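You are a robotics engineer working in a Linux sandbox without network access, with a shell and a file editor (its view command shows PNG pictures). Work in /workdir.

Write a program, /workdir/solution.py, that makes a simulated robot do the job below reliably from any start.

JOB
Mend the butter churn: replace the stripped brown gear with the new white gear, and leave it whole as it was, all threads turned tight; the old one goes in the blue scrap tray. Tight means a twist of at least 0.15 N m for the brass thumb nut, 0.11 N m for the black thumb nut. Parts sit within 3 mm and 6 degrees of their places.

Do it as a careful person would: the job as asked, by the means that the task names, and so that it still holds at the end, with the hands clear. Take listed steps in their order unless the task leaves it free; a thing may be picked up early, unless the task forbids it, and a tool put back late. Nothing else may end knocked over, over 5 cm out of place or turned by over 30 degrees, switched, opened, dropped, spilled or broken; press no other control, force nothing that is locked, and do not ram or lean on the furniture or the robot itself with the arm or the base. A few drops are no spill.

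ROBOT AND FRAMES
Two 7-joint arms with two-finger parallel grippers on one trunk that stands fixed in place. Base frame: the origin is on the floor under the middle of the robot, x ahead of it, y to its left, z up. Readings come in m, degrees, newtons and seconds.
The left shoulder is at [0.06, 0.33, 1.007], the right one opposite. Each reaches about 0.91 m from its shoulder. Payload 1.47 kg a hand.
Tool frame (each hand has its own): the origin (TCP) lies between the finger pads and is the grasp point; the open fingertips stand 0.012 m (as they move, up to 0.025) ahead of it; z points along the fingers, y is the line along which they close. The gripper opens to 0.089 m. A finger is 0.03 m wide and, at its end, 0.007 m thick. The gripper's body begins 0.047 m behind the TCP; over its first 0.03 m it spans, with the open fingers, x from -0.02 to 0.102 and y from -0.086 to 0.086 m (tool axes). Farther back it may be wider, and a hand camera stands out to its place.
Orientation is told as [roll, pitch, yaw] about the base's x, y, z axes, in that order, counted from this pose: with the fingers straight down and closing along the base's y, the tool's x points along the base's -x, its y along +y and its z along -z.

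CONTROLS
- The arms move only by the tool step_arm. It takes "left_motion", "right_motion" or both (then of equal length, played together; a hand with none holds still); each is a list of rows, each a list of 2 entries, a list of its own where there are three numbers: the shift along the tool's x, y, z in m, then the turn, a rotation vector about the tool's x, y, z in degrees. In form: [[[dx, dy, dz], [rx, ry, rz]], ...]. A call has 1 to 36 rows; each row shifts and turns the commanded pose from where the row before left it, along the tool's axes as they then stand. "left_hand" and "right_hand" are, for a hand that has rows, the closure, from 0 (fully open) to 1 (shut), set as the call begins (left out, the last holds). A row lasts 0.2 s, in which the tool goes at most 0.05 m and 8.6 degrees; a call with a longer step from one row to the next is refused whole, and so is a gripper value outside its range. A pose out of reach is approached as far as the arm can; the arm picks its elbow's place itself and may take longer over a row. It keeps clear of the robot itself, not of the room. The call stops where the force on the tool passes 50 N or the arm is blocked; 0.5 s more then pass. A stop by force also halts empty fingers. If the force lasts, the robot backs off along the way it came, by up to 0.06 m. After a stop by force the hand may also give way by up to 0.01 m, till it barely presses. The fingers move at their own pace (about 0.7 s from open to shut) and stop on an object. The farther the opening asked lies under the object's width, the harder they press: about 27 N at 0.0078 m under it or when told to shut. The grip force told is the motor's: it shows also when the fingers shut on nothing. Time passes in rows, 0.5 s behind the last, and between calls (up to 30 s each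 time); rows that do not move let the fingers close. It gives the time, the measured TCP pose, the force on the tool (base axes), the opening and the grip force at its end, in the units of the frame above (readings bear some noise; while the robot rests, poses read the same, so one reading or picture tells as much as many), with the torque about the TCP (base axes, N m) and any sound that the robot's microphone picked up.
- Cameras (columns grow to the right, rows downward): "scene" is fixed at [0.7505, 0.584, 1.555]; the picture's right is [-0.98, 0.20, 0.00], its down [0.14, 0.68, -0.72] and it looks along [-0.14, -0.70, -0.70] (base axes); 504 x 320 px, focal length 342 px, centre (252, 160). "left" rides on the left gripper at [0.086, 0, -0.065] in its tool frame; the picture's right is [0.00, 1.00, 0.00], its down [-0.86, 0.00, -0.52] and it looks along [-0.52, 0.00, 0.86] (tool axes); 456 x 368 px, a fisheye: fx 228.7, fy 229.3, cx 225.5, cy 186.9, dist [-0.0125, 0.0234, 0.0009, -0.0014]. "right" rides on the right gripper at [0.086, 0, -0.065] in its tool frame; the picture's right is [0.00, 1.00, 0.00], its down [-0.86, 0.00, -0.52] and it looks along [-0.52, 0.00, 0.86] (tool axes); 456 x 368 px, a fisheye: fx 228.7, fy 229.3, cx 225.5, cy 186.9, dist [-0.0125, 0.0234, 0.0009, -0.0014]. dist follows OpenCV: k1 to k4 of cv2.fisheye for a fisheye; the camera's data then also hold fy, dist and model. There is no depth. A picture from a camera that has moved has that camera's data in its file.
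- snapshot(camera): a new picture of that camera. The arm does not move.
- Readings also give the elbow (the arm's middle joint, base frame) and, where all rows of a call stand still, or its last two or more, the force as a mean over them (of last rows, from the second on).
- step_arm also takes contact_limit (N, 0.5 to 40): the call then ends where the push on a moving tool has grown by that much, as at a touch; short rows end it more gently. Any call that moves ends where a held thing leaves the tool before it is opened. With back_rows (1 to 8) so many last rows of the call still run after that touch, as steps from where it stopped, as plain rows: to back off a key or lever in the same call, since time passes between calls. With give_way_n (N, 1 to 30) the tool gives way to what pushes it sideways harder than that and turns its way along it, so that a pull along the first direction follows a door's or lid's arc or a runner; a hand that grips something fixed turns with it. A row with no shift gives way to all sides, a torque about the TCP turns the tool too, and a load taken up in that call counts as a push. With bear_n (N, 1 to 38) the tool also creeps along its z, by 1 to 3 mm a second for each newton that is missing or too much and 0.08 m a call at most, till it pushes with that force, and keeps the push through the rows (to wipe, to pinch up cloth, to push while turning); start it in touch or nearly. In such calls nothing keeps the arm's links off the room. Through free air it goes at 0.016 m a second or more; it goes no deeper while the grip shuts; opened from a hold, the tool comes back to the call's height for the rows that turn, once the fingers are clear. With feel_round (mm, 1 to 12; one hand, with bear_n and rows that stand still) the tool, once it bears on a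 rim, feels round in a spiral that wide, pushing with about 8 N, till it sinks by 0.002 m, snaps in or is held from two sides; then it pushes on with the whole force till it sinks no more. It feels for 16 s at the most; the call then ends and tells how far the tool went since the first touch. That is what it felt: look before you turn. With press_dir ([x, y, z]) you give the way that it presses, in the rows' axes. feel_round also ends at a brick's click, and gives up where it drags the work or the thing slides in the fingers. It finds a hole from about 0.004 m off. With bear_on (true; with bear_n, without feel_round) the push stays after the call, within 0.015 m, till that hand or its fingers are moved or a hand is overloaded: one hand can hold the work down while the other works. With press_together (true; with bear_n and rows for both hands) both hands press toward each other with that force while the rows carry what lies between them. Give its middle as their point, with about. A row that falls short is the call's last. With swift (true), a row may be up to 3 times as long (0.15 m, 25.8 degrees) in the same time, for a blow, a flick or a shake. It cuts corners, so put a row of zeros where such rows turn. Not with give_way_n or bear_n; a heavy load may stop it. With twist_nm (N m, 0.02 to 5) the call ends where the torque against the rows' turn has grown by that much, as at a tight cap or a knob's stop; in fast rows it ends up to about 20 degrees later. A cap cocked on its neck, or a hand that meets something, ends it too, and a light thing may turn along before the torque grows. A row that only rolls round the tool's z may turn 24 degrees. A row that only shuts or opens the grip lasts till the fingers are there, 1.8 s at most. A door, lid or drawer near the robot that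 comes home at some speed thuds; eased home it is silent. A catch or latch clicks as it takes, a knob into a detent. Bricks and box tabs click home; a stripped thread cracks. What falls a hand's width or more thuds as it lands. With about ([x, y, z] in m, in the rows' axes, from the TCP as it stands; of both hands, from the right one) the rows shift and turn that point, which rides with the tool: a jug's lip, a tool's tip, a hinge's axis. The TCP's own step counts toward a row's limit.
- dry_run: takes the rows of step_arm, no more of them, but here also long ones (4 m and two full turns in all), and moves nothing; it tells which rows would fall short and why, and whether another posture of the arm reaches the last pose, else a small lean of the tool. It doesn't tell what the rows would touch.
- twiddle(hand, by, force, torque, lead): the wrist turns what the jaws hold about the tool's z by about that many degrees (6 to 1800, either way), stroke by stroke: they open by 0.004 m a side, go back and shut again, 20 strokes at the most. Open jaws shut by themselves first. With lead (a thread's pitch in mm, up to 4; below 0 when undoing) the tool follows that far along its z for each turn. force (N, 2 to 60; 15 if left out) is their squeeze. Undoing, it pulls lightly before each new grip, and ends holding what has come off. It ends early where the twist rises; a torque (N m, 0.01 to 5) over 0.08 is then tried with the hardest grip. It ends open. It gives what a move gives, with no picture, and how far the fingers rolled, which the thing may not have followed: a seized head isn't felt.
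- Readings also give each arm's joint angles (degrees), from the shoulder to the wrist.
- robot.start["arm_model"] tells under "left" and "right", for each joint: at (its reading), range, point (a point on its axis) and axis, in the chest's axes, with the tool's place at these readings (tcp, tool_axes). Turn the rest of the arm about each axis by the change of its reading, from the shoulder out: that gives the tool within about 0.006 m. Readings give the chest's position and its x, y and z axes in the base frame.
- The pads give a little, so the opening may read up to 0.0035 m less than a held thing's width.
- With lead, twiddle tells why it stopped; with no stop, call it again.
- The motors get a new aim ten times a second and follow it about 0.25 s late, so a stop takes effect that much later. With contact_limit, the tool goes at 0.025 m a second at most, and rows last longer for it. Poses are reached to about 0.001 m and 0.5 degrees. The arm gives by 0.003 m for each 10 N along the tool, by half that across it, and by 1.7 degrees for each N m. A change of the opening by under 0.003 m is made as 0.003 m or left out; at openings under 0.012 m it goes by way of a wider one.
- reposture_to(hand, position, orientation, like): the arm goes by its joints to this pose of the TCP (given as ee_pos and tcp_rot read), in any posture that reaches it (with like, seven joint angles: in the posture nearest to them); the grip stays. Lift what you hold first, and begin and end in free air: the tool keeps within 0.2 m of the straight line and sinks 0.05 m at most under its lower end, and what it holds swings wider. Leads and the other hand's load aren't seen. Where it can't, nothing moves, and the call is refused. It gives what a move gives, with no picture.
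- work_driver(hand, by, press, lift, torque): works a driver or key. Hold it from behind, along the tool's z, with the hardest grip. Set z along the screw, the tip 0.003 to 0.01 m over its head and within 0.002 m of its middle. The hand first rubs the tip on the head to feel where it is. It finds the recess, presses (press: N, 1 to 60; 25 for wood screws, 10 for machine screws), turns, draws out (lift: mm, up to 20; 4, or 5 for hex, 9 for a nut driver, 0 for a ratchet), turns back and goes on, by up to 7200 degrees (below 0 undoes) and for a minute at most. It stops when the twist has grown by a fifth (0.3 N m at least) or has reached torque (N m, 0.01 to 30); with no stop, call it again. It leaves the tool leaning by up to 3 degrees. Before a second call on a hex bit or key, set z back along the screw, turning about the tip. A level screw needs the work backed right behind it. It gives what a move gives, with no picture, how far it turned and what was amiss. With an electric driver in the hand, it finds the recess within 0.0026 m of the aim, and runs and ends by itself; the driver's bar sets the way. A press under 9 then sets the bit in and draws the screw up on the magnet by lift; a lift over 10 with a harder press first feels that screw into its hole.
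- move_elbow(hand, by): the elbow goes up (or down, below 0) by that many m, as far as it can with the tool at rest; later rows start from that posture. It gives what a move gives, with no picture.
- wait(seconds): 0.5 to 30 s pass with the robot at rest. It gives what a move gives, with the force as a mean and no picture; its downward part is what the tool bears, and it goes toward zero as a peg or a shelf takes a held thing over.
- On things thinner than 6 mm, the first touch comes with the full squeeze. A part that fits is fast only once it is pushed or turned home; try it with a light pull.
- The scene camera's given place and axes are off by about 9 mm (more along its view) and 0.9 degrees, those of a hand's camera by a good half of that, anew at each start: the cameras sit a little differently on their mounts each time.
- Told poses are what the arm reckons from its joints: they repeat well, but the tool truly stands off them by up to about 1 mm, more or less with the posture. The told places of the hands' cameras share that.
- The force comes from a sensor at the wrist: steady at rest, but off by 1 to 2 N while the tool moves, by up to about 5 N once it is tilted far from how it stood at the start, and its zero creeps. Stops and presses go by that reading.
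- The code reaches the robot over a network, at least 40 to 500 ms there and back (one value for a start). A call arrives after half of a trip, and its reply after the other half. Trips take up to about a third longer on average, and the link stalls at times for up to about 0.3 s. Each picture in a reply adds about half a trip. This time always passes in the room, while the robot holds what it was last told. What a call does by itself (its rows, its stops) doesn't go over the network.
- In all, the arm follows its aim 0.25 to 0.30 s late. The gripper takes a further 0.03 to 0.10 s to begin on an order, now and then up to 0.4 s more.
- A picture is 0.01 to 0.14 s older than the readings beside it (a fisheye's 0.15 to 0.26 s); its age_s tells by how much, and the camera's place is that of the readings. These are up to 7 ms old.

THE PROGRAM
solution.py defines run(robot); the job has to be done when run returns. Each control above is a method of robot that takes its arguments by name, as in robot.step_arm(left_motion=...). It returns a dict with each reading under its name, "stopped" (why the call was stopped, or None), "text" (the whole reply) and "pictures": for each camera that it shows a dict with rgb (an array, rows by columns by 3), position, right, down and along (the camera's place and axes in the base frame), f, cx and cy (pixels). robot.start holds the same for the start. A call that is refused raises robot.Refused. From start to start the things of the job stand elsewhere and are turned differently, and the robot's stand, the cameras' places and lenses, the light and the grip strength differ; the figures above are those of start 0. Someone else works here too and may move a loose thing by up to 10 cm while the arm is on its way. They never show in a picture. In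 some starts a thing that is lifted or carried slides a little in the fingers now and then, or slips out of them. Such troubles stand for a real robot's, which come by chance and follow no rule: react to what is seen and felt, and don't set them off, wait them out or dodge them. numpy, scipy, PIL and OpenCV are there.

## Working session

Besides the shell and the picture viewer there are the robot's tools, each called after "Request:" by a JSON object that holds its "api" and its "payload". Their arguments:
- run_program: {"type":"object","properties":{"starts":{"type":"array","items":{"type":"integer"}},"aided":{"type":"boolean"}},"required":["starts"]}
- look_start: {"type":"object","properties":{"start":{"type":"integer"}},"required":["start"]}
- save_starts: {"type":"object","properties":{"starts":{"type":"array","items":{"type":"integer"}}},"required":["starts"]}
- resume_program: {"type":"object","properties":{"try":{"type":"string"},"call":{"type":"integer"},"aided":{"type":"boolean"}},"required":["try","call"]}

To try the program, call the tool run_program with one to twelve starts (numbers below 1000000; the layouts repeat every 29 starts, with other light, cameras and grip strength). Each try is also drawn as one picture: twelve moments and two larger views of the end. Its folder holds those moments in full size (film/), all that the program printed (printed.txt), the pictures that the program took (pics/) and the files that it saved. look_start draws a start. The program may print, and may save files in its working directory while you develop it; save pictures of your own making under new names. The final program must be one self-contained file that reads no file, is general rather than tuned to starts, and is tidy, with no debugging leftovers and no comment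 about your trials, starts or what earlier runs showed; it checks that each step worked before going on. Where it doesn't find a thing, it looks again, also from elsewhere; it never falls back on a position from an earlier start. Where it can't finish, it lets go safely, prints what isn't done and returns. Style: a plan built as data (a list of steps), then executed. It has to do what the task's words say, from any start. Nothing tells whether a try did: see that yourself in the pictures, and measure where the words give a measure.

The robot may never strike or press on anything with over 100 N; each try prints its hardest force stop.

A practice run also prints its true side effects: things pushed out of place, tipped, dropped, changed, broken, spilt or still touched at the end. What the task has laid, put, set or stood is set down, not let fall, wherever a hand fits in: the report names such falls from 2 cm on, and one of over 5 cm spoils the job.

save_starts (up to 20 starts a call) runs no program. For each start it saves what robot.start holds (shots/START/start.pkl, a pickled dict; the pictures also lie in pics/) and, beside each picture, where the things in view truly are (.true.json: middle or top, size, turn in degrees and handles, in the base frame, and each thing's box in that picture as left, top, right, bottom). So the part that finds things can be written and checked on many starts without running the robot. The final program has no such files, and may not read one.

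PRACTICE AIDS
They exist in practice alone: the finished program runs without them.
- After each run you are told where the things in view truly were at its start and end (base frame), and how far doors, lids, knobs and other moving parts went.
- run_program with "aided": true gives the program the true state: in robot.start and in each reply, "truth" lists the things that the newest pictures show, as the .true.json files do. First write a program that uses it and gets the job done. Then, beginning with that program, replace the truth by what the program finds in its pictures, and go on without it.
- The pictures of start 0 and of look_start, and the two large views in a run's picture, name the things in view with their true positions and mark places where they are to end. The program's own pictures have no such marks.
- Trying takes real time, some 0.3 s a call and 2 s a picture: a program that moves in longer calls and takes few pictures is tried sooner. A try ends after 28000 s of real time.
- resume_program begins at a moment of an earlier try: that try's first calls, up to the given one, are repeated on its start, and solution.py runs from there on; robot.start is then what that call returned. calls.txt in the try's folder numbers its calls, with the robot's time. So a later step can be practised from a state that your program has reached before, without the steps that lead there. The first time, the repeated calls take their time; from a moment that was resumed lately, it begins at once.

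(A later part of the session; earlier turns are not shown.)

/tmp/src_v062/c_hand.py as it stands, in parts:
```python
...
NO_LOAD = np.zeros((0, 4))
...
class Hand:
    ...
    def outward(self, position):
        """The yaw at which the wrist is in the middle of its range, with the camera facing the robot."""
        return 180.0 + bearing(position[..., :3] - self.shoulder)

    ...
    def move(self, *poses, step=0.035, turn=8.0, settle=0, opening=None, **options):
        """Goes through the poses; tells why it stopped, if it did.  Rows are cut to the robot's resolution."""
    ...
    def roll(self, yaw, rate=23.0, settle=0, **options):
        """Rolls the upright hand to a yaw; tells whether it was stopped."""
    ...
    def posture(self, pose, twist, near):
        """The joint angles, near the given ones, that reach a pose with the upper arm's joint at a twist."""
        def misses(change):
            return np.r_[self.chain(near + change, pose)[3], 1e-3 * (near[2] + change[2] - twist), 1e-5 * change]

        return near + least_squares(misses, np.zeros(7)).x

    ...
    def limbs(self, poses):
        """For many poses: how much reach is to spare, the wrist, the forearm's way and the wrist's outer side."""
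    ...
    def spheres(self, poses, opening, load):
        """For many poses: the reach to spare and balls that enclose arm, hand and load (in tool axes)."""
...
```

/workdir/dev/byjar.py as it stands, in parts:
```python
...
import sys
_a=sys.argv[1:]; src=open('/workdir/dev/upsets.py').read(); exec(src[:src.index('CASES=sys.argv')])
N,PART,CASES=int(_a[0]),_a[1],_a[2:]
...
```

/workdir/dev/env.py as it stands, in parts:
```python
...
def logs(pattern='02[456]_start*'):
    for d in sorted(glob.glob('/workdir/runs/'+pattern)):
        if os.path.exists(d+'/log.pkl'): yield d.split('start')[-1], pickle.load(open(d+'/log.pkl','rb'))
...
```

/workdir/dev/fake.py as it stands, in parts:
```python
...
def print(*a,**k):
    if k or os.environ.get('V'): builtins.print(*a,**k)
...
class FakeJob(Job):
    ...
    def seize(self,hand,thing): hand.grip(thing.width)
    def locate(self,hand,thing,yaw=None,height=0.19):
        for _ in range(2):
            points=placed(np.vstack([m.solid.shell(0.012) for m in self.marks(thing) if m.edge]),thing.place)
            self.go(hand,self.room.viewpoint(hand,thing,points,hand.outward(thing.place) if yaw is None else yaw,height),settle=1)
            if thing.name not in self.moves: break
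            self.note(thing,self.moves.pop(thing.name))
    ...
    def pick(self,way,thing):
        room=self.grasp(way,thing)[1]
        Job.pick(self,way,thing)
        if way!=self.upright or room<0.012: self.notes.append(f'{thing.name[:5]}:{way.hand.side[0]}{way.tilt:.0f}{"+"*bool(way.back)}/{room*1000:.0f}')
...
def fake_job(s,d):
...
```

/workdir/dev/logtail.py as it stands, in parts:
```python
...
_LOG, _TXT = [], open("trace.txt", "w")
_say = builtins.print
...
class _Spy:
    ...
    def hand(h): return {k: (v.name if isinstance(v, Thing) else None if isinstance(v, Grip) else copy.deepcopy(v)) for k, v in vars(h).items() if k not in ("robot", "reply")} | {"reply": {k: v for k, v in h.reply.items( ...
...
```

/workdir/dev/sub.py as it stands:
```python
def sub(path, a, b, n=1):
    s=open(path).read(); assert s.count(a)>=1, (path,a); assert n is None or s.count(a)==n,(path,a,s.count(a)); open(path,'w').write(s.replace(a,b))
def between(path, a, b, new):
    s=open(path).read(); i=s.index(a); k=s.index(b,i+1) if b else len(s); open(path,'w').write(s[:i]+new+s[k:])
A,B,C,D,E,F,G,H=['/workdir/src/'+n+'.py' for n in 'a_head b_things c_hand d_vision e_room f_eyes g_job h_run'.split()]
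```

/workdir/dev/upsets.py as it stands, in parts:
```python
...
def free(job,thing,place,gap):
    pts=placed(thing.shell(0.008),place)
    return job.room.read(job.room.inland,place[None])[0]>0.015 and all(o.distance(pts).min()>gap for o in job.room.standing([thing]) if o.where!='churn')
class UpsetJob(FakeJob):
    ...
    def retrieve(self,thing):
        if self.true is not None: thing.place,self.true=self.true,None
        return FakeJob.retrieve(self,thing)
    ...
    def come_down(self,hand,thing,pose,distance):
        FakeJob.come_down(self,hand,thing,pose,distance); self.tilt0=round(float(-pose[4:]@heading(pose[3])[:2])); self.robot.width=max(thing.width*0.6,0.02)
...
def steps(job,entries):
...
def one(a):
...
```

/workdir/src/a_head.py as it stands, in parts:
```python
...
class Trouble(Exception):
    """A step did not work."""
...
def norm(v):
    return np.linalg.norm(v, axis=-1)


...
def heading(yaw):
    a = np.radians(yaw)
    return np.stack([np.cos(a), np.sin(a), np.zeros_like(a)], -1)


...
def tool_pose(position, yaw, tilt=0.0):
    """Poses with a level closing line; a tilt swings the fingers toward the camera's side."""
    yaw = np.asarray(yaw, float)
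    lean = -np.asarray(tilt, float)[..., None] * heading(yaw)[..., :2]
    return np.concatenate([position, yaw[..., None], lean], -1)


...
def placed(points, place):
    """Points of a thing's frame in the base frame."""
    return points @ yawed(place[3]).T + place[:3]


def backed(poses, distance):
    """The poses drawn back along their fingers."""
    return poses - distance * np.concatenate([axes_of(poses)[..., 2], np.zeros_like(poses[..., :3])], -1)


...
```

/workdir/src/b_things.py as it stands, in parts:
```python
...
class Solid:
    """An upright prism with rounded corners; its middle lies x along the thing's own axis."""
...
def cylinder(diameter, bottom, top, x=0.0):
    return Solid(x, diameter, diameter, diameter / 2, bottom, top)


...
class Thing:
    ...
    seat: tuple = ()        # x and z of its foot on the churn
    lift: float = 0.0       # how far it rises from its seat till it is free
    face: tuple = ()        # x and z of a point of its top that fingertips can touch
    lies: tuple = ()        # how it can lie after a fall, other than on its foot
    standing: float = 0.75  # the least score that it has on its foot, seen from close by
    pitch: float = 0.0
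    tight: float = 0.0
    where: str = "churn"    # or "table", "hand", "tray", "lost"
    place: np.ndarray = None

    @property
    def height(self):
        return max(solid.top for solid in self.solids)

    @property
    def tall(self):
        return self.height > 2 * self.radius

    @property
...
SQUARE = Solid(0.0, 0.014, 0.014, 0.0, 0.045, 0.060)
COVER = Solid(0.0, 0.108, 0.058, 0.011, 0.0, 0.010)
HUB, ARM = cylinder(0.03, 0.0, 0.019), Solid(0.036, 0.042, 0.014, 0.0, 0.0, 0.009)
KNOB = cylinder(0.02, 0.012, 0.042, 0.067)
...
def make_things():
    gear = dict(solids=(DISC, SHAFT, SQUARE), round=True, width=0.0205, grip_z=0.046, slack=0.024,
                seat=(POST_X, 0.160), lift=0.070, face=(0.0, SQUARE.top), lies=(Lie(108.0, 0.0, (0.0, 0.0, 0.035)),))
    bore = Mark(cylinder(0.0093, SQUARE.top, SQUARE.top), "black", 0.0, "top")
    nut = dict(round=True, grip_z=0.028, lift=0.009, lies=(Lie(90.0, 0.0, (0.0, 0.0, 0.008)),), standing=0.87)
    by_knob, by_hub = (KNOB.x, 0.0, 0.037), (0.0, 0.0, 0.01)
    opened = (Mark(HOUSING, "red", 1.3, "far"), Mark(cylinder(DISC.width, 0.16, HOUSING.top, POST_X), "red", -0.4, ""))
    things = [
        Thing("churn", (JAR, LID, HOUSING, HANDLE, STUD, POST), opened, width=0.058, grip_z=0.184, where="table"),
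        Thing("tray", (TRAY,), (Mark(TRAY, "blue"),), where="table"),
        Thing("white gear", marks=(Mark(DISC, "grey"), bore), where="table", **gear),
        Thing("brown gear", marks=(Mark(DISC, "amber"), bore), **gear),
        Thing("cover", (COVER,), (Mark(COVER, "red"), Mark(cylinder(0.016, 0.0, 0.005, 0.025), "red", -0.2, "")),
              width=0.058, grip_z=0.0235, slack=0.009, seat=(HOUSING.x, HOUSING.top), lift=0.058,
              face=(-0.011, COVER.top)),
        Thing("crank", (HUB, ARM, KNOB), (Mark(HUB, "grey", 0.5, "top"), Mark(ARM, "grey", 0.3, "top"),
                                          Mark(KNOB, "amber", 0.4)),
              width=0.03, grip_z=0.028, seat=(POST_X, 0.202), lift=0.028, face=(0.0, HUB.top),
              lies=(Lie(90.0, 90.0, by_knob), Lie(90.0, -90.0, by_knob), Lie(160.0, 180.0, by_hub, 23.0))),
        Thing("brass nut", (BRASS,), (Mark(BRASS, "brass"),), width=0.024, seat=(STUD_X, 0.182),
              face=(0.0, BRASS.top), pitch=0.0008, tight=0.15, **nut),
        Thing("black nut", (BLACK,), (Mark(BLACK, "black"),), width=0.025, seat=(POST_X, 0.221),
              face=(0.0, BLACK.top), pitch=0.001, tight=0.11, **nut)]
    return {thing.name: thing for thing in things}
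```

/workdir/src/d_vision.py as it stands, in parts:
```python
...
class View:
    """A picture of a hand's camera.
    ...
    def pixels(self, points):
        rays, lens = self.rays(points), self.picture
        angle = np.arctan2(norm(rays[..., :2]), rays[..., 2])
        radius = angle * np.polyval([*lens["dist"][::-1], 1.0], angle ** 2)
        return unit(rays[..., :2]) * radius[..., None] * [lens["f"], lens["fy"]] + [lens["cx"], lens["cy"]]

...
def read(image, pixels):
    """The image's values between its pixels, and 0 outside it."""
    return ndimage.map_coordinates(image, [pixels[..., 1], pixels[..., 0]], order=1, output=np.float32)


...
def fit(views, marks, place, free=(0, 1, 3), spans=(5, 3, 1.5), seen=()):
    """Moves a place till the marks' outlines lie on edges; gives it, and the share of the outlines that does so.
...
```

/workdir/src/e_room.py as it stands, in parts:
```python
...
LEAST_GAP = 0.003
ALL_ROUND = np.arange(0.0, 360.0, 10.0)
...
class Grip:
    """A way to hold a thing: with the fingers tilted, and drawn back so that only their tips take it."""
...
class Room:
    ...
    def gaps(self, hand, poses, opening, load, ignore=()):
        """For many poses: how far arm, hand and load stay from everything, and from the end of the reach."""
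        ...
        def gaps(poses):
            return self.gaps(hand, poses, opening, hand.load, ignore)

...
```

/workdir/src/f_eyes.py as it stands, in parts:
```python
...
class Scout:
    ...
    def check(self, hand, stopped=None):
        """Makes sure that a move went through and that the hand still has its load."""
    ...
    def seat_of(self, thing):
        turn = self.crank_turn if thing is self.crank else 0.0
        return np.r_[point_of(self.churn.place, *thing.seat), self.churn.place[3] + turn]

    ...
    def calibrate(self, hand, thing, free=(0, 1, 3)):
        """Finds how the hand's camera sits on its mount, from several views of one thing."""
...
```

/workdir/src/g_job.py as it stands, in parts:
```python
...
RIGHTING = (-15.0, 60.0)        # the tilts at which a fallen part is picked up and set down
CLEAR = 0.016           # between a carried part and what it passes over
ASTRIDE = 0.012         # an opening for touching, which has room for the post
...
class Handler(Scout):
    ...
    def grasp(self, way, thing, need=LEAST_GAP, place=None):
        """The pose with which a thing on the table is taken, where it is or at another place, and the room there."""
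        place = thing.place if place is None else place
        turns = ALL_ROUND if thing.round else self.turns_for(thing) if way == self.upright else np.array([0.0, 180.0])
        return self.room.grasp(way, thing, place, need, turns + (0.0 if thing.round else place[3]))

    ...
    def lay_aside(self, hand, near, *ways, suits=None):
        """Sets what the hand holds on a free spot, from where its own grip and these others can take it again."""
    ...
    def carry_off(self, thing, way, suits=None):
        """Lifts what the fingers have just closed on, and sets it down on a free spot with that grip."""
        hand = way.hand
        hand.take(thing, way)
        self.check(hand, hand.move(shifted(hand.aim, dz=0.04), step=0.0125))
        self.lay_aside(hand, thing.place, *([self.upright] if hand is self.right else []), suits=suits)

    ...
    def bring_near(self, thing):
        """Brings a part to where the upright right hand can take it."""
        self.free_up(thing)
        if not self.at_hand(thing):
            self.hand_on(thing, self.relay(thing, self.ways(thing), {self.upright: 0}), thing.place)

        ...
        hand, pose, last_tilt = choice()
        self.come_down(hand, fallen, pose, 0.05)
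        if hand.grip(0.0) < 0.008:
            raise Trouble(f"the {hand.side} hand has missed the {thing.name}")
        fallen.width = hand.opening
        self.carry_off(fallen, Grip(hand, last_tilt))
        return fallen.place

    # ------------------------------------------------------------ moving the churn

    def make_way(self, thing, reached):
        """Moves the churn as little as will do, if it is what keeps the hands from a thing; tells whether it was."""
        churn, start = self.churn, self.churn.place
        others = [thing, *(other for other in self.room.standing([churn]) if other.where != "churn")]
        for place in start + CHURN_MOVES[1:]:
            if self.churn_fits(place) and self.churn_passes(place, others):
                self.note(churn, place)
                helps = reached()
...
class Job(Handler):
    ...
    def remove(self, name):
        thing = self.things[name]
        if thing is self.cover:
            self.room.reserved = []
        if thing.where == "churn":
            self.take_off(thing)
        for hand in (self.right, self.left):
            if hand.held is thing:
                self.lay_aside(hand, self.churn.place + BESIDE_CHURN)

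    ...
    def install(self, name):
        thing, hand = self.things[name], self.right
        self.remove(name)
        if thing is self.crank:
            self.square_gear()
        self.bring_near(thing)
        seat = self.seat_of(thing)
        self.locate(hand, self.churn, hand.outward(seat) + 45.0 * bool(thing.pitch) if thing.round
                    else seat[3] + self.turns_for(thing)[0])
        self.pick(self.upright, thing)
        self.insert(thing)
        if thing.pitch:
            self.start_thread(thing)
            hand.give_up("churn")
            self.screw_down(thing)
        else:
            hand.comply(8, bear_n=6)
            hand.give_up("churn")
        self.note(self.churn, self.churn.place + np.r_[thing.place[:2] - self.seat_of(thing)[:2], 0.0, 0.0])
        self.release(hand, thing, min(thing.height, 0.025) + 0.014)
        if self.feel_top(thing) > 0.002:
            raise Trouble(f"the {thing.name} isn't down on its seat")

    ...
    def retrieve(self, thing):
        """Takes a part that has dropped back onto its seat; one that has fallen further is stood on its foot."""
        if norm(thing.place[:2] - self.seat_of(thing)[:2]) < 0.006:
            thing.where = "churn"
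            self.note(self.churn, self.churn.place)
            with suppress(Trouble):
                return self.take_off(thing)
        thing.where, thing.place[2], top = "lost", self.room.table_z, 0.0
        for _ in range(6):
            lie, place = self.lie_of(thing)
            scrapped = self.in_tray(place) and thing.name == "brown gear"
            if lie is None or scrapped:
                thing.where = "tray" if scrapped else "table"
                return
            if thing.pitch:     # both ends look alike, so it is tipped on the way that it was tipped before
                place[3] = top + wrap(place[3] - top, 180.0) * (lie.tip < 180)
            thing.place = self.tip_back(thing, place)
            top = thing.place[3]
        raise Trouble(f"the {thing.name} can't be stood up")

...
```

View /tmp/m.png

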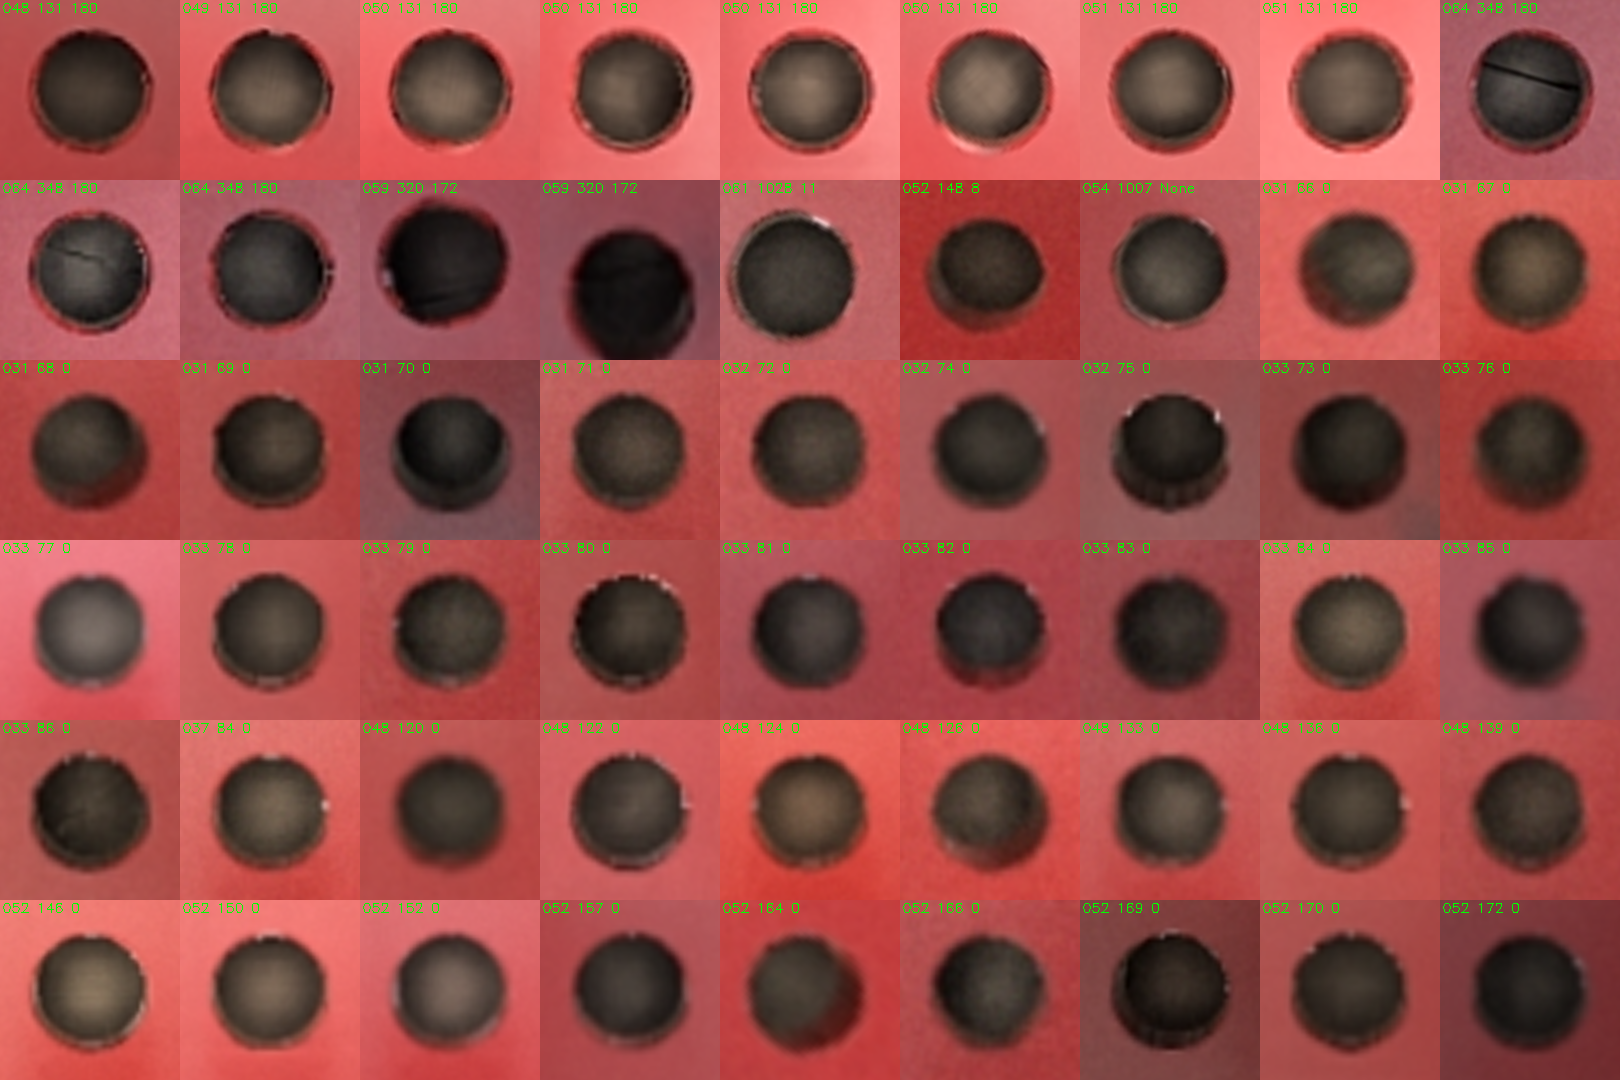

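```bash
cd /workdir && cat > /tmp/holes2.py <<'E'
exec(open('/workdir/dev/env.py').read())
O=pickle.load(open('/tmp/covers.pkl','rb'))
R=np.arange(0.008,0.016,0.0001); ang=np.arange(0,360,7.5)
rows=[]
for o in O:
    if o['share']<0.85: continue
    v=View(o['pic'],o['mount']); 
    pts=R[None,:,None]*heading(ang)[:,None]+[0.025,0,0.01]
    px=v.pixels(placed(pts,o['place']))
    P=[read(v.tint[...,k],px) for k in range(3)]
    f=[]
    for p in (P[0],P[1],P[0]-P[1]):
        out=np.median(p[:,-15:],1,keepdims=True); inn=np.median(p[:,:10],1,keepdims=True)
        g=ndimage.gaussian_filter1d(p,4,axis=1,order=1,mode='nearest'); r=R[np.argmax(g,1)]
        f.append(1000*np.median(r+np.roll(r,len(r)//2))/2)
    # normalised by the face outside
    N=[np.median(p/np.median(p[:,-15:],1,keepdims=True),0) for p in P]
    d=N[0]-N[1]
    half=lambda n,l: 1000*R[np.flatnonzero(n<l)[-1]] if (n<l).any() else 0
    rows.append((o['tilt'] or 0,o['run'],*f,d.max(),half(N[1],0.8),half(N[0],0.8),half(N[0],.6),o['mount'][6],np.linalg.norm(v.eye-o['place'][:3])))
A_=np.array([r[2:] for r in rows]); up=np.array([r[0]<90 for r in rows])
print('      rR rG rR-G  ring  G.8 R.8 R.6 blur dist')
for q in (0,.05,.5,.95,1): print('up  ',q,np.quantile(A_[up],q,axis=0).round(2))
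for r in rows:
    if r[0]>90 or r[1].endswith('1007'): print(r[:2],np.round(r[2:],2))
for r in sorted([r for r in rows if r[0]<90],key=lambda r:-r[5])[:5]: print(r[:2],np.round(r[2:],2))
E
python3 /tmp/holes2.py
```

```text
      rR rG rR-G  ring  G.8 R.8 R.6 blur dist
up   0 [10.75 10.45 10.8   0.    0.   11.5   0.   -0.01  0.15]
up   0.05 [11.06 10.68 11.04  0.   11.15 11.7  10.85  0.01  0.16]
up   0.5 [11.5  11.56 11.25  0.   11.65 11.9  11.1   0.1   0.2 ]
up   0.95 [11.7  11.79 11.5   0.01 11.9  12.14 11.4   0.28  0.22]
up   1 [12.   12.25 11.65  0.03 12.1  12.2  11.6   0.34  0.23]
(180, '048_start131') [11.5  12.37 11.2   0.07 12.4  12.4  11.5   0.1   0.21]
(180, '049_start131') [11.72 12.42 11.25  0.1  12.4  12.2  11.4   0.1   0.17]
(180, '050_start131') [11.75 12.2  11.17  0.11 12.4  12.2  11.4   0.1   0.17]
(180, '050_start131') [11.6  12.45 11.15  0.1  12.5  12.4  11.5   0.1   0.21]
(180, '050_start131') [12.3  12.6  11.2   0.12 12.6  12.4  11.5   0.1   0.17]
(180, '050_start131') [11.4  11.75 11.1   0.12 12.4  12.   11.1   0.1   0.17]
(180, '051_start131') [12.25 12.5  11.05  0.15 12.6  12.3  11.6   0.1   0.17]
(180, '051_start131') [11.72 12.5  10.97  0.14 12.5  12.2  11.1   0.1   0.21]
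(0, '054_start1007') [10.75 10.65 11.3   0.   11.   11.7  10.9   0.06  0.17]
(0, '054_start1007') [11.57 11.57 11.4   0.   11.9  12.   11.3   0.06  0.18]
(0, '054_start1007') [11.15 10.85 11.2   0.   11.8  11.9  11.1   0.06  0.21]
(0, '054_start1007') [12.   12.25 11.45  0.    0.   11.8   0.    0.06  0.17]
(0, '054_start1007') [11.55 11.85 11.15  0.    0.   11.5   0.    0.06  0.21]
(180, '064_start348') [11.77 12.55 11.2   0.12 12.6  12.4  11.5   0.04  0.18]
(180, '064_start348') [11.47 12.55 11.15  0.13 12.6  12.4  11.6   0.04  0.18]
(180, '064_start348') [11.55 12.1  11.12  0.13 12.5  12.2  11.4   0.04  0.22]
(0, '033_start73') [11.55 11.65 11.25  0.03 11.9  11.9  11.2   0.22  0.18]
(0, '056_start219') [11.35 11.47 11.05  0.02 11.7  11.7  11.    0.1   0.21]
(0, '056_start204') [11.5  11.57 11.1   0.02 12.1  12.2  11.4   0.21  0.18]
(0, '048_start131') [11.75 11.8  11.35  0.01 12.   12.2  11.6   0.1   0.19]
(0, '059_start329') [11.6  11.6  11.65  0.01 10.9  12.1  11.    0.03  0.23]
```

```bash
cd /workdir && cp -r src /tmp/src_v066 && python3 - <<'E'
exec(open('dev/sub.py').read())
sub(B,'''    place: np.ndarray = None
''','''    place: np.ndarray = None
    upset: bool = False     # whether it has fallen since it was last seen to be the right way up
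''')
sub(B,'''COVER = Solid(0.0, 0.108, 0.058, 0.011, 0.0, 0.010)
''','''COVER, BORE_X = Solid(0.0, 0.108, 0.058, 0.011, 0.0, 0.010), 0.025
''')
sub(B,'cylinder(0.016, 0.0, 0.005, 0.025)','cylinder(0.016, 0.0, 0.005, BORE_X)')
s=open(D).read()
s=s.rstrip('\n')+'''


def chamfer_seen(view, cover):
    """How much deeper a red than the cover's face there is round its bore, which is chamfered on the underside."""
    rays = np.arange(0.009, 0.016, 0.0001)[:, None] * heading(ALL_ROUND)[:, None] + [BORE_X, 0.0, COVER.top]
    red, green = (read(view.tint[..., k], view.pixels(placed(rays, cover.place))) for k in (0, 1))
    return np.median(red / red[:, -15:].mean(1)[:, None] - green / green[:, -15:].mean(1)[:, None], 0).max()


'''
open(D,'w').write(s)
sub(G,'''    # ------------------------------------------------------------ moving the churn
''','''    def face_up(self, cover):
        """Sees to it that the cover, if it has fallen, lies flat and the right way up."""
        bar = CHAMFER
        for handled in range(7):
            self.bring_near(cover)
            if not cover.upset:
                return
            view = self.locate(self.right, cover, height=0.14)
            flat, chamfer = handled or fit([view], cover.marks, cover.place)[1] > 0.85, chamfer_seen(view, cover)
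            if flat and chamfer < bar:
                cover.upset = False
            elif flat and self.end_grip(cover.place):
                bar = max(bar, chamfer / 2)
                self.turn_over(cover)
            else:
                self.pick(self.upright, cover)
                self.lay_aside(self.right, cover.place, suits=self.end_grip)
        raise Trouble("the cover can't be laid the right way up")

    def end_grip(self, place):
        """The point near an end of the cover, lying at a place, by which it can be turned over, and the pose there."""
        for yaw in place[3] + np.array([0.0, 180.0]):
            end = np.r_[place[:3] + BORE_X * heading(yaw), yaw]
            pose, _ = self.room.grasp(Grip(self.right, UPENDING[0]), self.cover, end, 2 * LEAST_GAP, [yaw + 180.0])
            if pose is not None:
                return end, pose
        return None

    def turn_over(self, cover):
        """Stands the cover on its end, so far past upright that it sinks onto its other face as the hand leaves."""
        hand, (end, pose) = self.right, self.end_grip(cover.place)
        upended = replace(cover, solids=(replace(COVER, x=-BORE_X),), round=True, grip_z=0.08, slack=0.07, place=end)
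        self.come_down(hand, cover, pose, 0.025)
        self.seize(hand, cover)
        cover.where = "lost"        # till it is seen again
        self.carry_off(upended, Grip(hand, UPENDING[1]))
        self.check(hand, hand.move(backed(hand.aim, 0.05), step=0.01))
        cover.place = upended.place
        self.retrieve(cover)

    # ------------------------------------------------------------ moving the churn
''')
sub(G,'''CLEAR = 0.016 ''','''UPENDING = (-15.0, 85.0)        # and those at which the cover is, to turn it over
CHAMFER = 0.035         # the most that the cover's top face seems to show of one
CLEAR = 0.016 ''')
sub(G,'''        self.bring_near(thing)
        seat = self.seat_of(thing)
''','''        if thing is self.cover:
            self.face_up(thing)
        self.bring_near(thing)
        seat = self.seat_of(thing)
''')
sub(G,'''        thing.where, thing.place[2], top = "lost", self.room.table_z, 0.0
        for _ in range(6):''','''        thing.where, thing.upset, thing.place[2], top = "lost", True, self.room.table_z, 0.0
        for _ in range(8):''')
E
cat > dev/fliptail.py <<'E'
# ---- development only: turn the cover over and back, with views of both faces
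def _look(job, label):
    for height, yaw in ((0.14, None), (0.14, job.right.outward(job.cover.place) + 70), (0.12, None)):
        view = job.locate(job.right, job.cover, yaw, height=height)
        t = [t for t in _LOG[-1]["truth"] if t["name"] == "gear cover"]
        _LOG[-1]["face"] = job.cover.place.copy()
        _say("!", label, height, "chamfer", round(float(chamfer_seen(view, job.cover)), 3), "tilt", t and t[0]["tilt"], "blur", round(job.right.mount[6], 2)) if height == 0.14 and yaw is None else None
def _flip(job):
    cover = job.cover
    job.bring_near(cover)
    _look(job, "before")
    if not job.end_grip(cover.place):
        job.pick(job.upright, cover); job.lay_aside(job.right, cover.place, suits=job.end_grip); job.locate(job.right, cover, height=0.14)
    job.turn_over(cover)
    job.bring_near(cover)
    _look(job, "turned")
def _back(job):
    job.face_up(job.cover); _look(job, "face up")
PLAN = PLAN[:8] + [("flip", _flip), ("back", _back)]
E
cat dev/fake.py | head -150; cat dev/upsets.py | head -70
```

```text
# kinematic stand-in for the robot: tests the planner on the logged tables
exec(open('/workdir/dev/env.py').read())
import copy, traceback, builtins
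def print(*a,**k):
    if k or os.environ.get('V'): builtins.print(*a,**k)
class Refused(Exception): pass
class Fake:
    Refused=Refused
    def __init__(self,start):
        self.start=start; self.calls=0; self.rows=0; self.least=1; self.job=None; self.reply=dict(start,stopped=None,text='')
    def set(self,side,pos,axes):
        self.reply=dict(self.reply); self.reply[side+'_ee_pos']=list(pos)
        self.reply[side+'_tcp_rot']=list(Rotation.from_matrix(axes@FINGERS_DOWN).as_euler('xyz',degrees=True))
    def get(self,side):
        return np.array(self.reply[side+'_ee_pos']),Rotation.from_euler('xyz',self.reply[side+'_tcp_rot'],degrees=True).as_matrix()@FINGERS_DOWN
    def reposture_to(self,hand,position,orientation,like):
        self.set(hand,position,Rotation.from_euler('xyz',orientation,degrees=True).as_matrix()@FINGERS_DOWN)
        if self.job and self.calls: self.job.notes.append(f"E{hand[0]}{self.reply[hand+'_joint angles'][2]:.0f}>{like[2]:.0f}")
        self.reply[hand+'_joint angles']=list(like); return self.reply
    def step_arm(self,**k):
        side='left' if 'left_motion' in k else 'right'; pos,axes=self.get(side); self.calls+=1; h=getattr(self.job,side); j=np.array(self.reply[side+'_joint angles'],float)
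        for s,r in k[side+'_motion']:
            pos=pos+axes@s; axes=axes@turned(np.array(r)); self.rows+=1
            for _ in range(2):
                P,A,tcp,miss=h.chain(j,pose_of(pos,axes,0.0)); J=np.c_[np.cross(A,tcp-P),A]; j=j+np.degrees(J@np.linalg.solve(J.T@J+0.0004*np.eye(6),miss))
            if j[3]<-3: j=h.posture(pose_of(pos,axes,0.0),j[2],j+[0,-25,0,45,0,-20,0])
            if side=='right' and self.job.room.wall: self.least=min(self.least,(P+BULGE[0]*h.sign*A)[[3,5],1].min()-BULGE[1]-self.job.room.wall)
        self.set(side,pos,axes)
        self.reply[side+'_joint angles']=list(j)
        if side+'_hand' in k: self.reply[side+'_gripper_width']=(1-k[side+'_hand'])*FULL_OPENING
        return self.reply
def _feel(self,dz,force,step=0.003):
    over={'put':0.018,'insert':0.011,'feel_top':0.012}.get(sys._getframe(1).f_code.co_name,0)
    self.move(shifted(self.aim,dz=dz+over)); return over>0
Hand.feel=_feel
class FakeJob(Job):
    notes=None
    def seize(self,hand,thing): hand.grip(thing.width)
    def locate(self,hand,thing,yaw=None,height=0.19):
        for _ in range(2):
            points=placed(np.vstack([m.solid.shell(0.012) for m in self.marks(thing) if m.edge]),thing.place)
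            self.go(hand,self.room.viewpoint(hand,thing,points,hand.outward(thing.place) if yaw is None else yaw,height),settle=1)
            if thing.name not in self.moves: break
            self.note(thing,self.moves.pop(thing.name))
    def calibrate(self,hand,thing,free=None):
        for turn,height in ((0,0.3),(-80,0.19),(0,0.17),(80,0.19)): self.locate(hand,thing,hand.outward(thing.place)+turn,height)
        hand.calibrated=True
    def in_place(self,hand,thing): return True
    def spot(self,thing,views,cells,least=0): return thing.place
    def read_crank(self): self.locate(self.right,self.churn)
    def start_thread(self,nut): pass
    def unscrew(self,nut,turns): self.right.roll(self.right.outward(self.right.aim)+WRIST_RANGE)
    def screw_down(self,nut): self.right.roll(self.right.outward(self.right.aim)+30)
    def square_gear(self): pass
    def shift_churn(self,place):
        if norm(place-self.churn.place)>0.01: self.notes.append(f'churn{(place-self.churn.place)[[0,1,3]]}')
        Job.shift_churn(self,place)
    def pick(self,way,thing):
        room=self.grasp(way,thing)[1]
        Job.pick(self,way,thing)
        if way!=self.upright or room<0.012: self.notes.append(f'{thing.name[:5]}:{way.hand.side[0]}{way.tilt:.0f}{"+"*bool(way.back)}/{room*1000:.0f}')
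_cache={}
def fake_job(s,d):
    L=d['log']; robot=Fake(d['start']); job=FakeJob(robot); job.notes=[]; job.moves={}; robot.job=job
    job.get_ready()
    job.room.table_z=L[3]['table_z']
    for n,t in (('churn','churn'),('tray','churn scrap'),('white gear','new white gear')):
        p=true_place(L,t); job.note(job.things[n],p if p is not None else L[-1]['things'][n][1])
    job.room.map_table([View(e['pic'],np.zeros(7)) for e in L[:3]]); job.room.table_z=0.74
    job.churn_home=job.churn.place.copy()
    for y in (-0.33,-0.11,0.11): job.right.move(tool_pose(np.array([0.57,y,1.147]),180.0,30.0))
    return job
def play(s,d,verbose=False,prep=None):
    job=fake_job(s,d); t=time.time()
    if prep: prep(job)
    try:
        title='calibrate'; job.calibrate(job.right,job.churn)
        for title,step,*a in PLAN[3:]: getattr(FakeJob,step.__name__)(job,*a)
        r='ok'
    except Trouble as e:
        r=f'FAIL {title}: {e}'
        if verbose: traceback.print_exc()
    return job,f'{s} L{int(s)%29} {r} {job.notes} rows {job.robot.rows} least {job.robot.least:.3f} {time.time()-t:.0f}s'
if __name__=='__main__' and len(sys.argv)>1:
    for s,d in logs():
        if sys.argv[1]=='all' or s in sys.argv[1:] or sys.argv[1]==f'%{int(s)%2}': print(play(s,d,len(sys.argv)==2 and sys.argv[1].isdigit())[1],flush=True)
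# planner-level test: parts that are moved or fall.  usage: upsets.py MODE N [PART]
import os; os.environ['OMP_NUM_THREADS']=os.environ['OPENBLAS_NUM_THREADS']='1'
__name__='x'; exec(open('/workdir/dev/fake.py').read()); __name__='__main__'
from multiprocessing import Pool
cv2.setNumThreads(1)
def free(job,thing,place,gap):
    pts=placed(thing.shell(0.008),place)
    return job.room.read(job.room.inland,place[None])[0]>0.015 and all(o.distance(pts).min()>gap for o in job.room.standing([thing]) if o.where!='churn')
class UpsetJob(FakeJob):
    upset=None; lying=None; info=''
    def locate(self,hand,thing,yaw=None,height=0.19):
        u=self.upset
        if u and u[0]=='move' and u[1]==thing.name and thing.where=='table':
            self.upset=None
            for _ in range(50):
                p=thing.place+np.r_[self.rng.uniform(0.055,0.1)*heading(self.rng.uniform(0,360))[:2],0,0]
                if free(self,thing,p,0.03) and min(norm(p[:2]-h.shoulder[:2]) for h in (self.left,self.right))<max(0.8,min(norm(thing.place[:2]-h.shoulder[:2]) for h in (self.left,self.right))):
                    self.moves[thing.name]=p; self.info=f'moved to {p[:2].round(3)}'; break
        return FakeJob.locate(self,hand,thing,yaw,height)
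    def go(self,hand,goal,opening=None,ignore=(),settle=0):
        u=self.upset; thing=hand.held
        if u and u[0]=='fall' and thing and u[1]==thing.name and norm(goal[:3]-hand.aim[:3])>0.06 and self.rng.random()<0.7:
            self.upset=None
            path=self.room.route(hand,goal,hand.opening,ignore); poses=sampled([hand.aim,*path],0.01,4.0); k=self.rng.integers(0,len(poses))
            hand.move(*poses[:k:3],poses[k]); at=hand.held_place; h=at[2]-0.74
            hand.move(poses[min(k+5,len(poses)-1)]); hand.give_up('lost'); hand.grip(wide_for(thing))
            lying=bool(thing.lies) and self.rng.random()<min(0.6,4*h)
            for n in range(200):
                p=np.r_[at[:2]+self.rng.normal(0,0.005+0.15*h+0.001*n,2),0.74,self.rng.uniform(0,360)]
                if free(self,thing,p,0.003+0.012*lying): break
            self.true=p; self.lying=thing.lies[0] if lying else None
            self.info=f"fell to {p[:2].round(3)} {'lying %.0f'%p[3] if lying else 'flat'}"
            raise Trouble('slip')
        try: return FakeJob.go(self,hand,goal,opening,ignore,settle)
        except Trouble:
            self.why=('route' if self.room.route(hand,goal,max(hand.opening,opening or 0),ignore) is None else 'elbow',hand.aim.round(2),goal.round(2),self.room.gaps(hand,np.array([hand.aim,goal]),max(hand.opening,opening or 0),hand.load,ignore)); raise
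    def retrieve(self,thing):
        if self.true is not None: thing.place,self.true=self.true,None
        return FakeJob.retrieve(self,thing)
    def lie_of(self,thing):
        self.locate(self.hand_near(thing),thing,height=0.16); return self.lying,thing.place.copy()
    def tip_back(self,thing,place):
        self.tilt0=None; r=FakeJob.tip_back(self,thing,place)
        if self.tilt0 is not None and self.tilt1-self.tilt0>50: self.lying=None
        self.notes.append(f'tip{self.tilt0}>{self.tilt1}'); return r
    def come_down(self,hand,thing,pose,distance):
        FakeJob.come_down(self,hand,thing,pose,distance); self.tilt0=round(float(-pose[4:]@heading(pose[3])[:2])); self.robot.width=max(thing.width*0.6,0.02)
    def put(self,hand,place,where='table'):
        self.tilt1=hand.way.tilt; FakeJob.put(self,hand,place,where)
    true=None
_grip=Hand.grip
def _g(self,opening): return _grip(self,opening if opening>0 else self.robot.width)
Hand.grip=_g
def _feel(self,dz,force,step=0.003):
    f=sys._getframe(1).f_code.co_name
    over={'put':-dz-(self.held.slack+CLEAR if self.held else 0),'insert':0.011,'feel_top':0.012,'press_and_slide':0.01}.get(f,0)
    self.move(shifted(self.aim,dz=dz+over)); return over>0
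Hand.feel=_feel
def steps(job,entries):
    for title,step,*a in entries:
        errs=[]
        for _ in range(4):
            try: job.recover(); getattr(UpsetJob,step.__name__)(job,*a); break
            except Trouble as e:
                errs.append(str(e))
                if os.environ.get('W'): builtins.print('   ',job.info,e,'>'.join(f.name for f in traceback.extract_tb(e.__traceback__)[1:] if f.name!='go'),getattr(job,'why',''))
        else: return f'{title}: {errs[-1]}'
def one(a):
    s,d=a; job=fake_job(s,d); job.__class__=UpsetJob; job.calibrate(job.right,job.churn); out=[]
    for i,entry in list(enumerate(PLAN))[3:]:
```

```bash
cd /workdir && sed -n 70,120p dev/upsets.py; cat dev/fakeall.sh; cat > dev/flips.py <<'E'
# planner-level test of turning the cover over, from random places
import os,sys; _a=sys.argv; sys.argv=['x']
src=open('/workdir/dev/upsets.py').read(); exec(src[:src.index('def one(')]); sys.argv=_a
def flip(a):
    s,d=a; out=[]
    for k in range(int(sys.argv[1])):
        job=fake_job(s,d); job.__class__=UpsetJob; job.rng=rng=np.random.default_rng(int(s)*10+k); job.calibrate(job.right,job.churn)
        r=steps(job,PLAN[3:11]); c=job.cover
        for n in range(300):
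            p=np.r_[job.churn.place[:2]+[0,-0.06]+rng.normal(0,0.1,2),0.74,rng.uniform(0,360)]
            if free(job,c,p,0.004) and job.room.read(job.room.inland,p[None])[0]>0.04: break
        c.place=p; job.notes=[]; done=[]
        def go(job):
            job.remove('cover'); job.bring_near(c); job.locate(job.right,c,height=0.14)
            if not job.end_grip(c.place):
                job.notes.append('relaid'); job.pick(job.upright,c); job.lay_aside(job.right,c.place,suits=job.end_grip); job.locate(job.right,c,height=0.14)
            job.turn_over(c); job.bring_near(c)
        UpsetJob.go_=go; go.__name__='go_'
        r=r or steps(job,[('flip',go)])
        out.append(f"{s} {p[:2].round(2)} {r or 'ok'} {job.notes} {job.robot.least:.3f}")
    return out
if __name__=='__main__':
    cases={int(s)%29:(s,d) for s,d in logs()}
    with Pool(2) as P:
        for o in P.imap(flip,list(cases.values())): builtins.print(*o,sep='\n',flush=True)
E
timeout 560 python3 dev/flips.py 1
```

```text
    for i,entry in list(enumerate(PLAN))[3:]:
        if len(entry)>2 and (MODE=='fall' or i>=8):
            for n in range(N):
                if CASES and f'{s}/{KEY[entry[1:]]}/{n}' not in CASES: continue
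                j=copy.deepcopy(job); j.rng=np.random.default_rng([int(s),KEY[entry[1:]],n]); j.upset=(MODE,entry[2]); j.notes=[]; t=time.time()
                later=[e for e in PLAN[i+1:] if e[2:]==entry[2:]]
                try: err=steps(j,[entry]); 
                except Exception: err=traceback.format_exc()
                if not err and later and not j.upset:
                    k=PLAN.index(later[0])
                    try: err=steps(j,PLAN[i+1:k+1] if N<0 else [later[0]] if False else [e for e in PLAN[i+1:k+1]][-1:]) if False else probe(j,entry[2])
                    except Exception: err=traceback.format_exc()
                if not err and j.churn_home is not None:
                    err=steps(j,[('restore',Job.restore_churn)])
                if j.upset is None and j.info:
                    out.append((entry[2],bool(err),f'{s}/{KEY[entry[1:]]}/{n} {j.info} churn {j.churn.place[:2].round(2)} {j.notes and [x for x in j.notes if x[0]!="E"][:7]} {err} {time.time()-t:.0f}s'))
                    if err: cv2.imwrite(f'/tmp/ups/{s}_{i}_{n}.png',top_view(j,f'{s} {i} {n} {entry[2]}',extra=[j.things[entry[2]].place]))
        assert not steps(job,[entry])
    return out
def probe(j,name):
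    """can the part that was taken off be fetched again?"""
    for _ in range(3):
        try: j.bring_near(j.things[name]); j.pick(j.upright,j.things[name]); j.lay_aside(j.right,j.churn.place+[-0.03,-0.17,0,0]); return None
        except Trouble as e: err=f'later: {e}'
    return err
KEY={(Job.remove,'black nut'):3,(Job.remove,'crank'):4,(Job.remove,'brass nut'):5,(Job.remove,'cover'):6,(Job.scrap,'brown gear'):7,(Job.install,'white gear'):8,(Job.install,'cover'):10,(Job.install,'brass nut'):12,(Job.install,'crank'):13,(Job.install,'black nut'):14}
exec(open("/tmp/dbg.py").read()) if os.environ.get("D") else None
CASES=sys.argv[3:]; MODE,N=sys.argv[1],int(sys.argv[2]); os.system('rm -rf /tmp/ups; mkdir /tmp/ups')
with Pool(2) as P: R=sum(P.map(one,[a for a in logs() if not CASES or any(c.startswith(a[0]+'/') for c in CASES)],1),[])
open('/tmp/ups.txt','w').write('\n'.join(r[2] for r in R))
for name in sorted({r[0] for r in R}): builtins.print(name,sum(r[1] for r in R if r[0]==name),'of',sum(r[0]==name for r in R))
for r in R:
    if r[1] or CASES: builtins.print(r[2].replace("'",""))
export OMP_NUM_THREADS=1 OPENBLAS_NUM_THREADS=1; cd /workdir; (python3 dev/fake.py %0 > /tmp/f0.txt 2>&1 & python3 dev/fake.py %1 > /tmp/f1.txt 2>&1; wait); sort /tmp/f0.txt /tmp/f1.txt | tr -d "'" | grep -E "^[0-9]+ L|Error|Trace"
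30 [ 0.73 -0.44] flip: the cover can't be brought where it has to go [] 0.018
31 [ 0.78 -0.49] flip: there is no room for the cover ['cover:r8/8', 'relaid'] 0.018
32 [ 0.68 -0.02] flip: there is no room for the cover ['relaid', 'cover:r0/7'] 0.017
33 [ 0.81 -0.23] flip: the cover can't be brought where it has to go [] 0.006
34 [ 0.75 -0.05] flip: there is no room for the cover ['cover:l45/23'] 0.027
35 [ 0.57 -0.29] flip: there is no room for the cover ['Er11>-2', 'Er-2>-15', 'brass:r8/22', 'black:r0/4', 'cover:r31/18', 'relaid'] 0.017
36 [ 0.68 -0.42] flip: there is no room for the cover ['relaid'] 0.027
37 [0.76 0.07] flip: there is no room for the cover ['cover:l24/30', 'relaid', 'Er35>21', 'Er21>8'] 0.015
38 [ 0.81 -0.34] flip: there is no room for the cover ['cover:r16/14', 'relaid'] 0.018
39 [ 0.79 -0.27] flip: there is no room for the cover ['cover:r8/20', 'relaid'] 0.017
40 [ 0.62 -0.32] flip: there is no room for the cover [] 0.028
41 [ 0.77 -0.5 ] flip: there is no room for the cover ['Er33>10', 'Er10>-14', 'brass:r0/11', 'cover:r8/14'] 0.019
42 [ 0.63 -0.26] flip: there is no room for the cover [] 0.107
43 [ 0.65 -0.35] flip: there is no room for the cover [] 0.028
44 [ 0.75 -0.25] flip: there is no room for the cover ['brass:r0/9', 'churn[0.   0.05 0.  ]', 'cover:r24/13', 'Er31>15'] 0.017
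45 [ 0.77 -0.32] flip: there is no room for the cover [] 0.042
46 [ 0.71 -0.4 ] flip: there is no room for the cover ['relaid'] 0.030
47 [ 0.79 -0.35] flip: there is no room for the cover ['Er23>2', 'Er2>-19', 'Er-19>-39', 'cover:r8/23', 'relaid'] 0.014
48 [ 0.83 -0.54] flip: the cover can't be brought where it has to go [] 0.026
49 [ 0.68 -0.23] flip: there is no room for the cover ['churn[-0.04  0.05  0.  ]', 'relaid', 'cover:r0/10'] 0.007
50 [ 0.76 -0.32] flip: there is no room for the cover [] 0.013
51 [ 0.72 -0.21] flip: there is no room for the cover [] 0.019
52 [ 0.74 -0.28] flip: there is no room for the cover [] 0.021
53 [ 0.76 -0.26] flip: there is no room for the cover ['relaid', 'cover:r0/12'] 0.022
54 [ 0.56 -0.29] flip: there is no room for the cover ['cover:r38/11'] 0.015
55 [ 0.8  -0.48] flip: there is no room for the cover ['Er51>28', 'Er28>6', 'cover:r38/30', 'relaid'] 0.014
56 [ 0.72 -0.36] flip: there is no room for the cover ['relaid'] 0.032
57 [ 0.62 -0.4 ] flip: there is no room for the cover ['cover:r16/3'] 0.041
58 [ 0.66 -0.39] flip: there is no room for the cover ['relaid'] 0.025
```

```bash
cd /workdir && cat > /tmp/e.py <<'E'
__name__='x'; exec(open('/workdir/dev/fake.py').read())
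print=builtins.print
s,d=[a for a in logs() if a[0]=='42'][0]
job=fake_job(s,d); h=job.right
print(h.model['range'],h.length,h.offset,h.upper,h.fore)
for tilt in (60,70,75,80,85):
  for x,y in ((0.6,-0.42),(0.7,-0.42),(0.8,-0.42),(0.9,-0.42)):
    p=np.array([x,y,0.82]); pose=tool_pose(p,h.outward(p),tilt)
    spare,c,r=h.spheres(pose[None],0.084,NO_LOAD); hh=c[0,:,2]-0.74-r
    j=h.posture(pose,0.0,np.array([0,20,0,110,0,0,0.]))
    print(tilt,x,'spare',spare.round(3),'low',hh.min().round(3),hh.argmin(),len(r),'gap',job.room.gaps(h,pose[None],0.084,NO_LOAD).round(3),'j',j.round(0),'wrist',h.limbs(pose[None])[1].round(2))
E
python3 /tmp/e.py
```

```text
[[-175.0, 175.0], [-116.0, 118.0], [-175.0, 175.0], [-3.0, 181.0], [-175.0, 175.0], [-95.0, 178.0], [-175.0, 175.0]] 0.24676055999999996 0.07602503553755434 0.2976727733602789 0.35114737646748834
60 0.6 spare [0.326] low 0.062 6 31 gap [0.05] j [ -9.  35.  -0. 144.   0. -59.  -0.] wrist [[ 0.35 -0.38  0.88]]
60 0.7 spare [0.234] low 0.062 6 31 gap [0.05] j [ -8.  42.  -0. 124.   0. -46.  -0.] wrist [[ 0.45 -0.38  0.88]]
60 0.8 spare [0.138] low 0.062 6 31 gap [0.05] j [ -7.  53.  -0.  99.   0. -32.  -0.] wrist [[ 0.55 -0.39  0.88]]
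60 0.9 spare [0.042] low 0.062 6 31 gap [-0.022] j [ -6.  70.  -0.  64.   0. -14.  -0.] wrist [[ 0.65 -0.39  0.88]]
70 0.6 spare [0.311] low 0.043 23 31 gap [0.043] j [ -9.  44.  -0. 141.   0. -75.  -0.] wrist [[ 0.35 -0.38  0.83]]
70 0.7 spare [0.223] low 0.043 23 31 gap [0.043] j [ -8.  49.  -0. 121.   0. -61.  -0.] wrist [[ 0.44 -0.38  0.83]]
70 0.8 spare [0.131] low 0.043 23 31 gap [0.043] j [ -7.  59.  -0.  97.   0. -46.  -0.] wrist [[ 0.54 -0.39  0.83]]
70 0.9 spare [0.037] low 0.043 23 31 gap [-0.021] j [ -6.  75.  -0.  62.   0. -27.  -0.] wrist [[ 0.64 -0.39  0.83]]
75 0.6 spare [0.299] low 0.02 23 31 gap [0.02] j [ -9.  49.  -0. 138.   0. -82.   0.] wrist [[ 0.35 -0.38  0.81]]
75 0.7 spare [0.214] low 0.02 23 31 gap [0.02] j [ -8.  53.  -0. 119.   0. -67.  -0.] wrist [[ 0.44 -0.38  0.81]]
75 0.8 spare [0.123] low 0.02 23 31 gap [0.02] j [ -7.  62.  -0.  95.   0. -52.  -0.] wrist [[ 0.54 -0.39  0.81]]
75 0.9 spare [0.03] low 0.02 23 31 gap [-0.021] j [ -6.  79.  -0.  58.   0. -32.  -0.] wrist [[ 0.64 -0.39  0.81]]
80 0.6 spare [0.284] low -0.002 23 31 gap [-0.002] j [ -9.  54.  -0. 135.   0. -89.   0.] wrist [[ 0.35 -0.38  0.79]]
80 0.7 spare [0.202] low -0.002 23 31 gap [-0.002] j [ -8.  58.  -0. 116.   0. -74.  -0.] wrist [[ 0.45 -0.38  0.79]]
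80 0.8 spare [0.113] low -0.002 23 31 gap [-0.002] j [ -7.  66.  -0.  92.   0. -58.  -0.] wrist [[ 0.55 -0.39  0.79]]
80 0.9 spare [0.021] low -0.002 23 31 gap [-0.022] j [ -6.  84.  -0.  52.   0. -37.  -0.] wrist [[ 0.65 -0.39  0.79]]
85 0.6 spare [0.268] low -0.024 23 31 gap [-0.024] j [ -9.  58.  -0. 132.   0. -95.   0.] wrist [[ 0.35 -0.38  0.77]]
85 0.7 spare [0.187] low -0.024 23 31 gap [-0.024] j [ -8.  62.  -0. 113.   0. -79.  -0.] wrist [[ 0.45 -0.38  0.77]]
85 0.8 spare [0.1] low -0.024 23 31 gap [-0.024] j [ -7.  71.  -0.  88.   0. -63.  -0.] wrist [[ 0.55 -0.39  0.77]]
85 0.9 spare [0.009] low -0.024 23 31 gap [-0.024] j [ -6.  91.  -0.  42.   0. -39.  -0.] wrist [[ 0.65 -0.39  0.77]]
```

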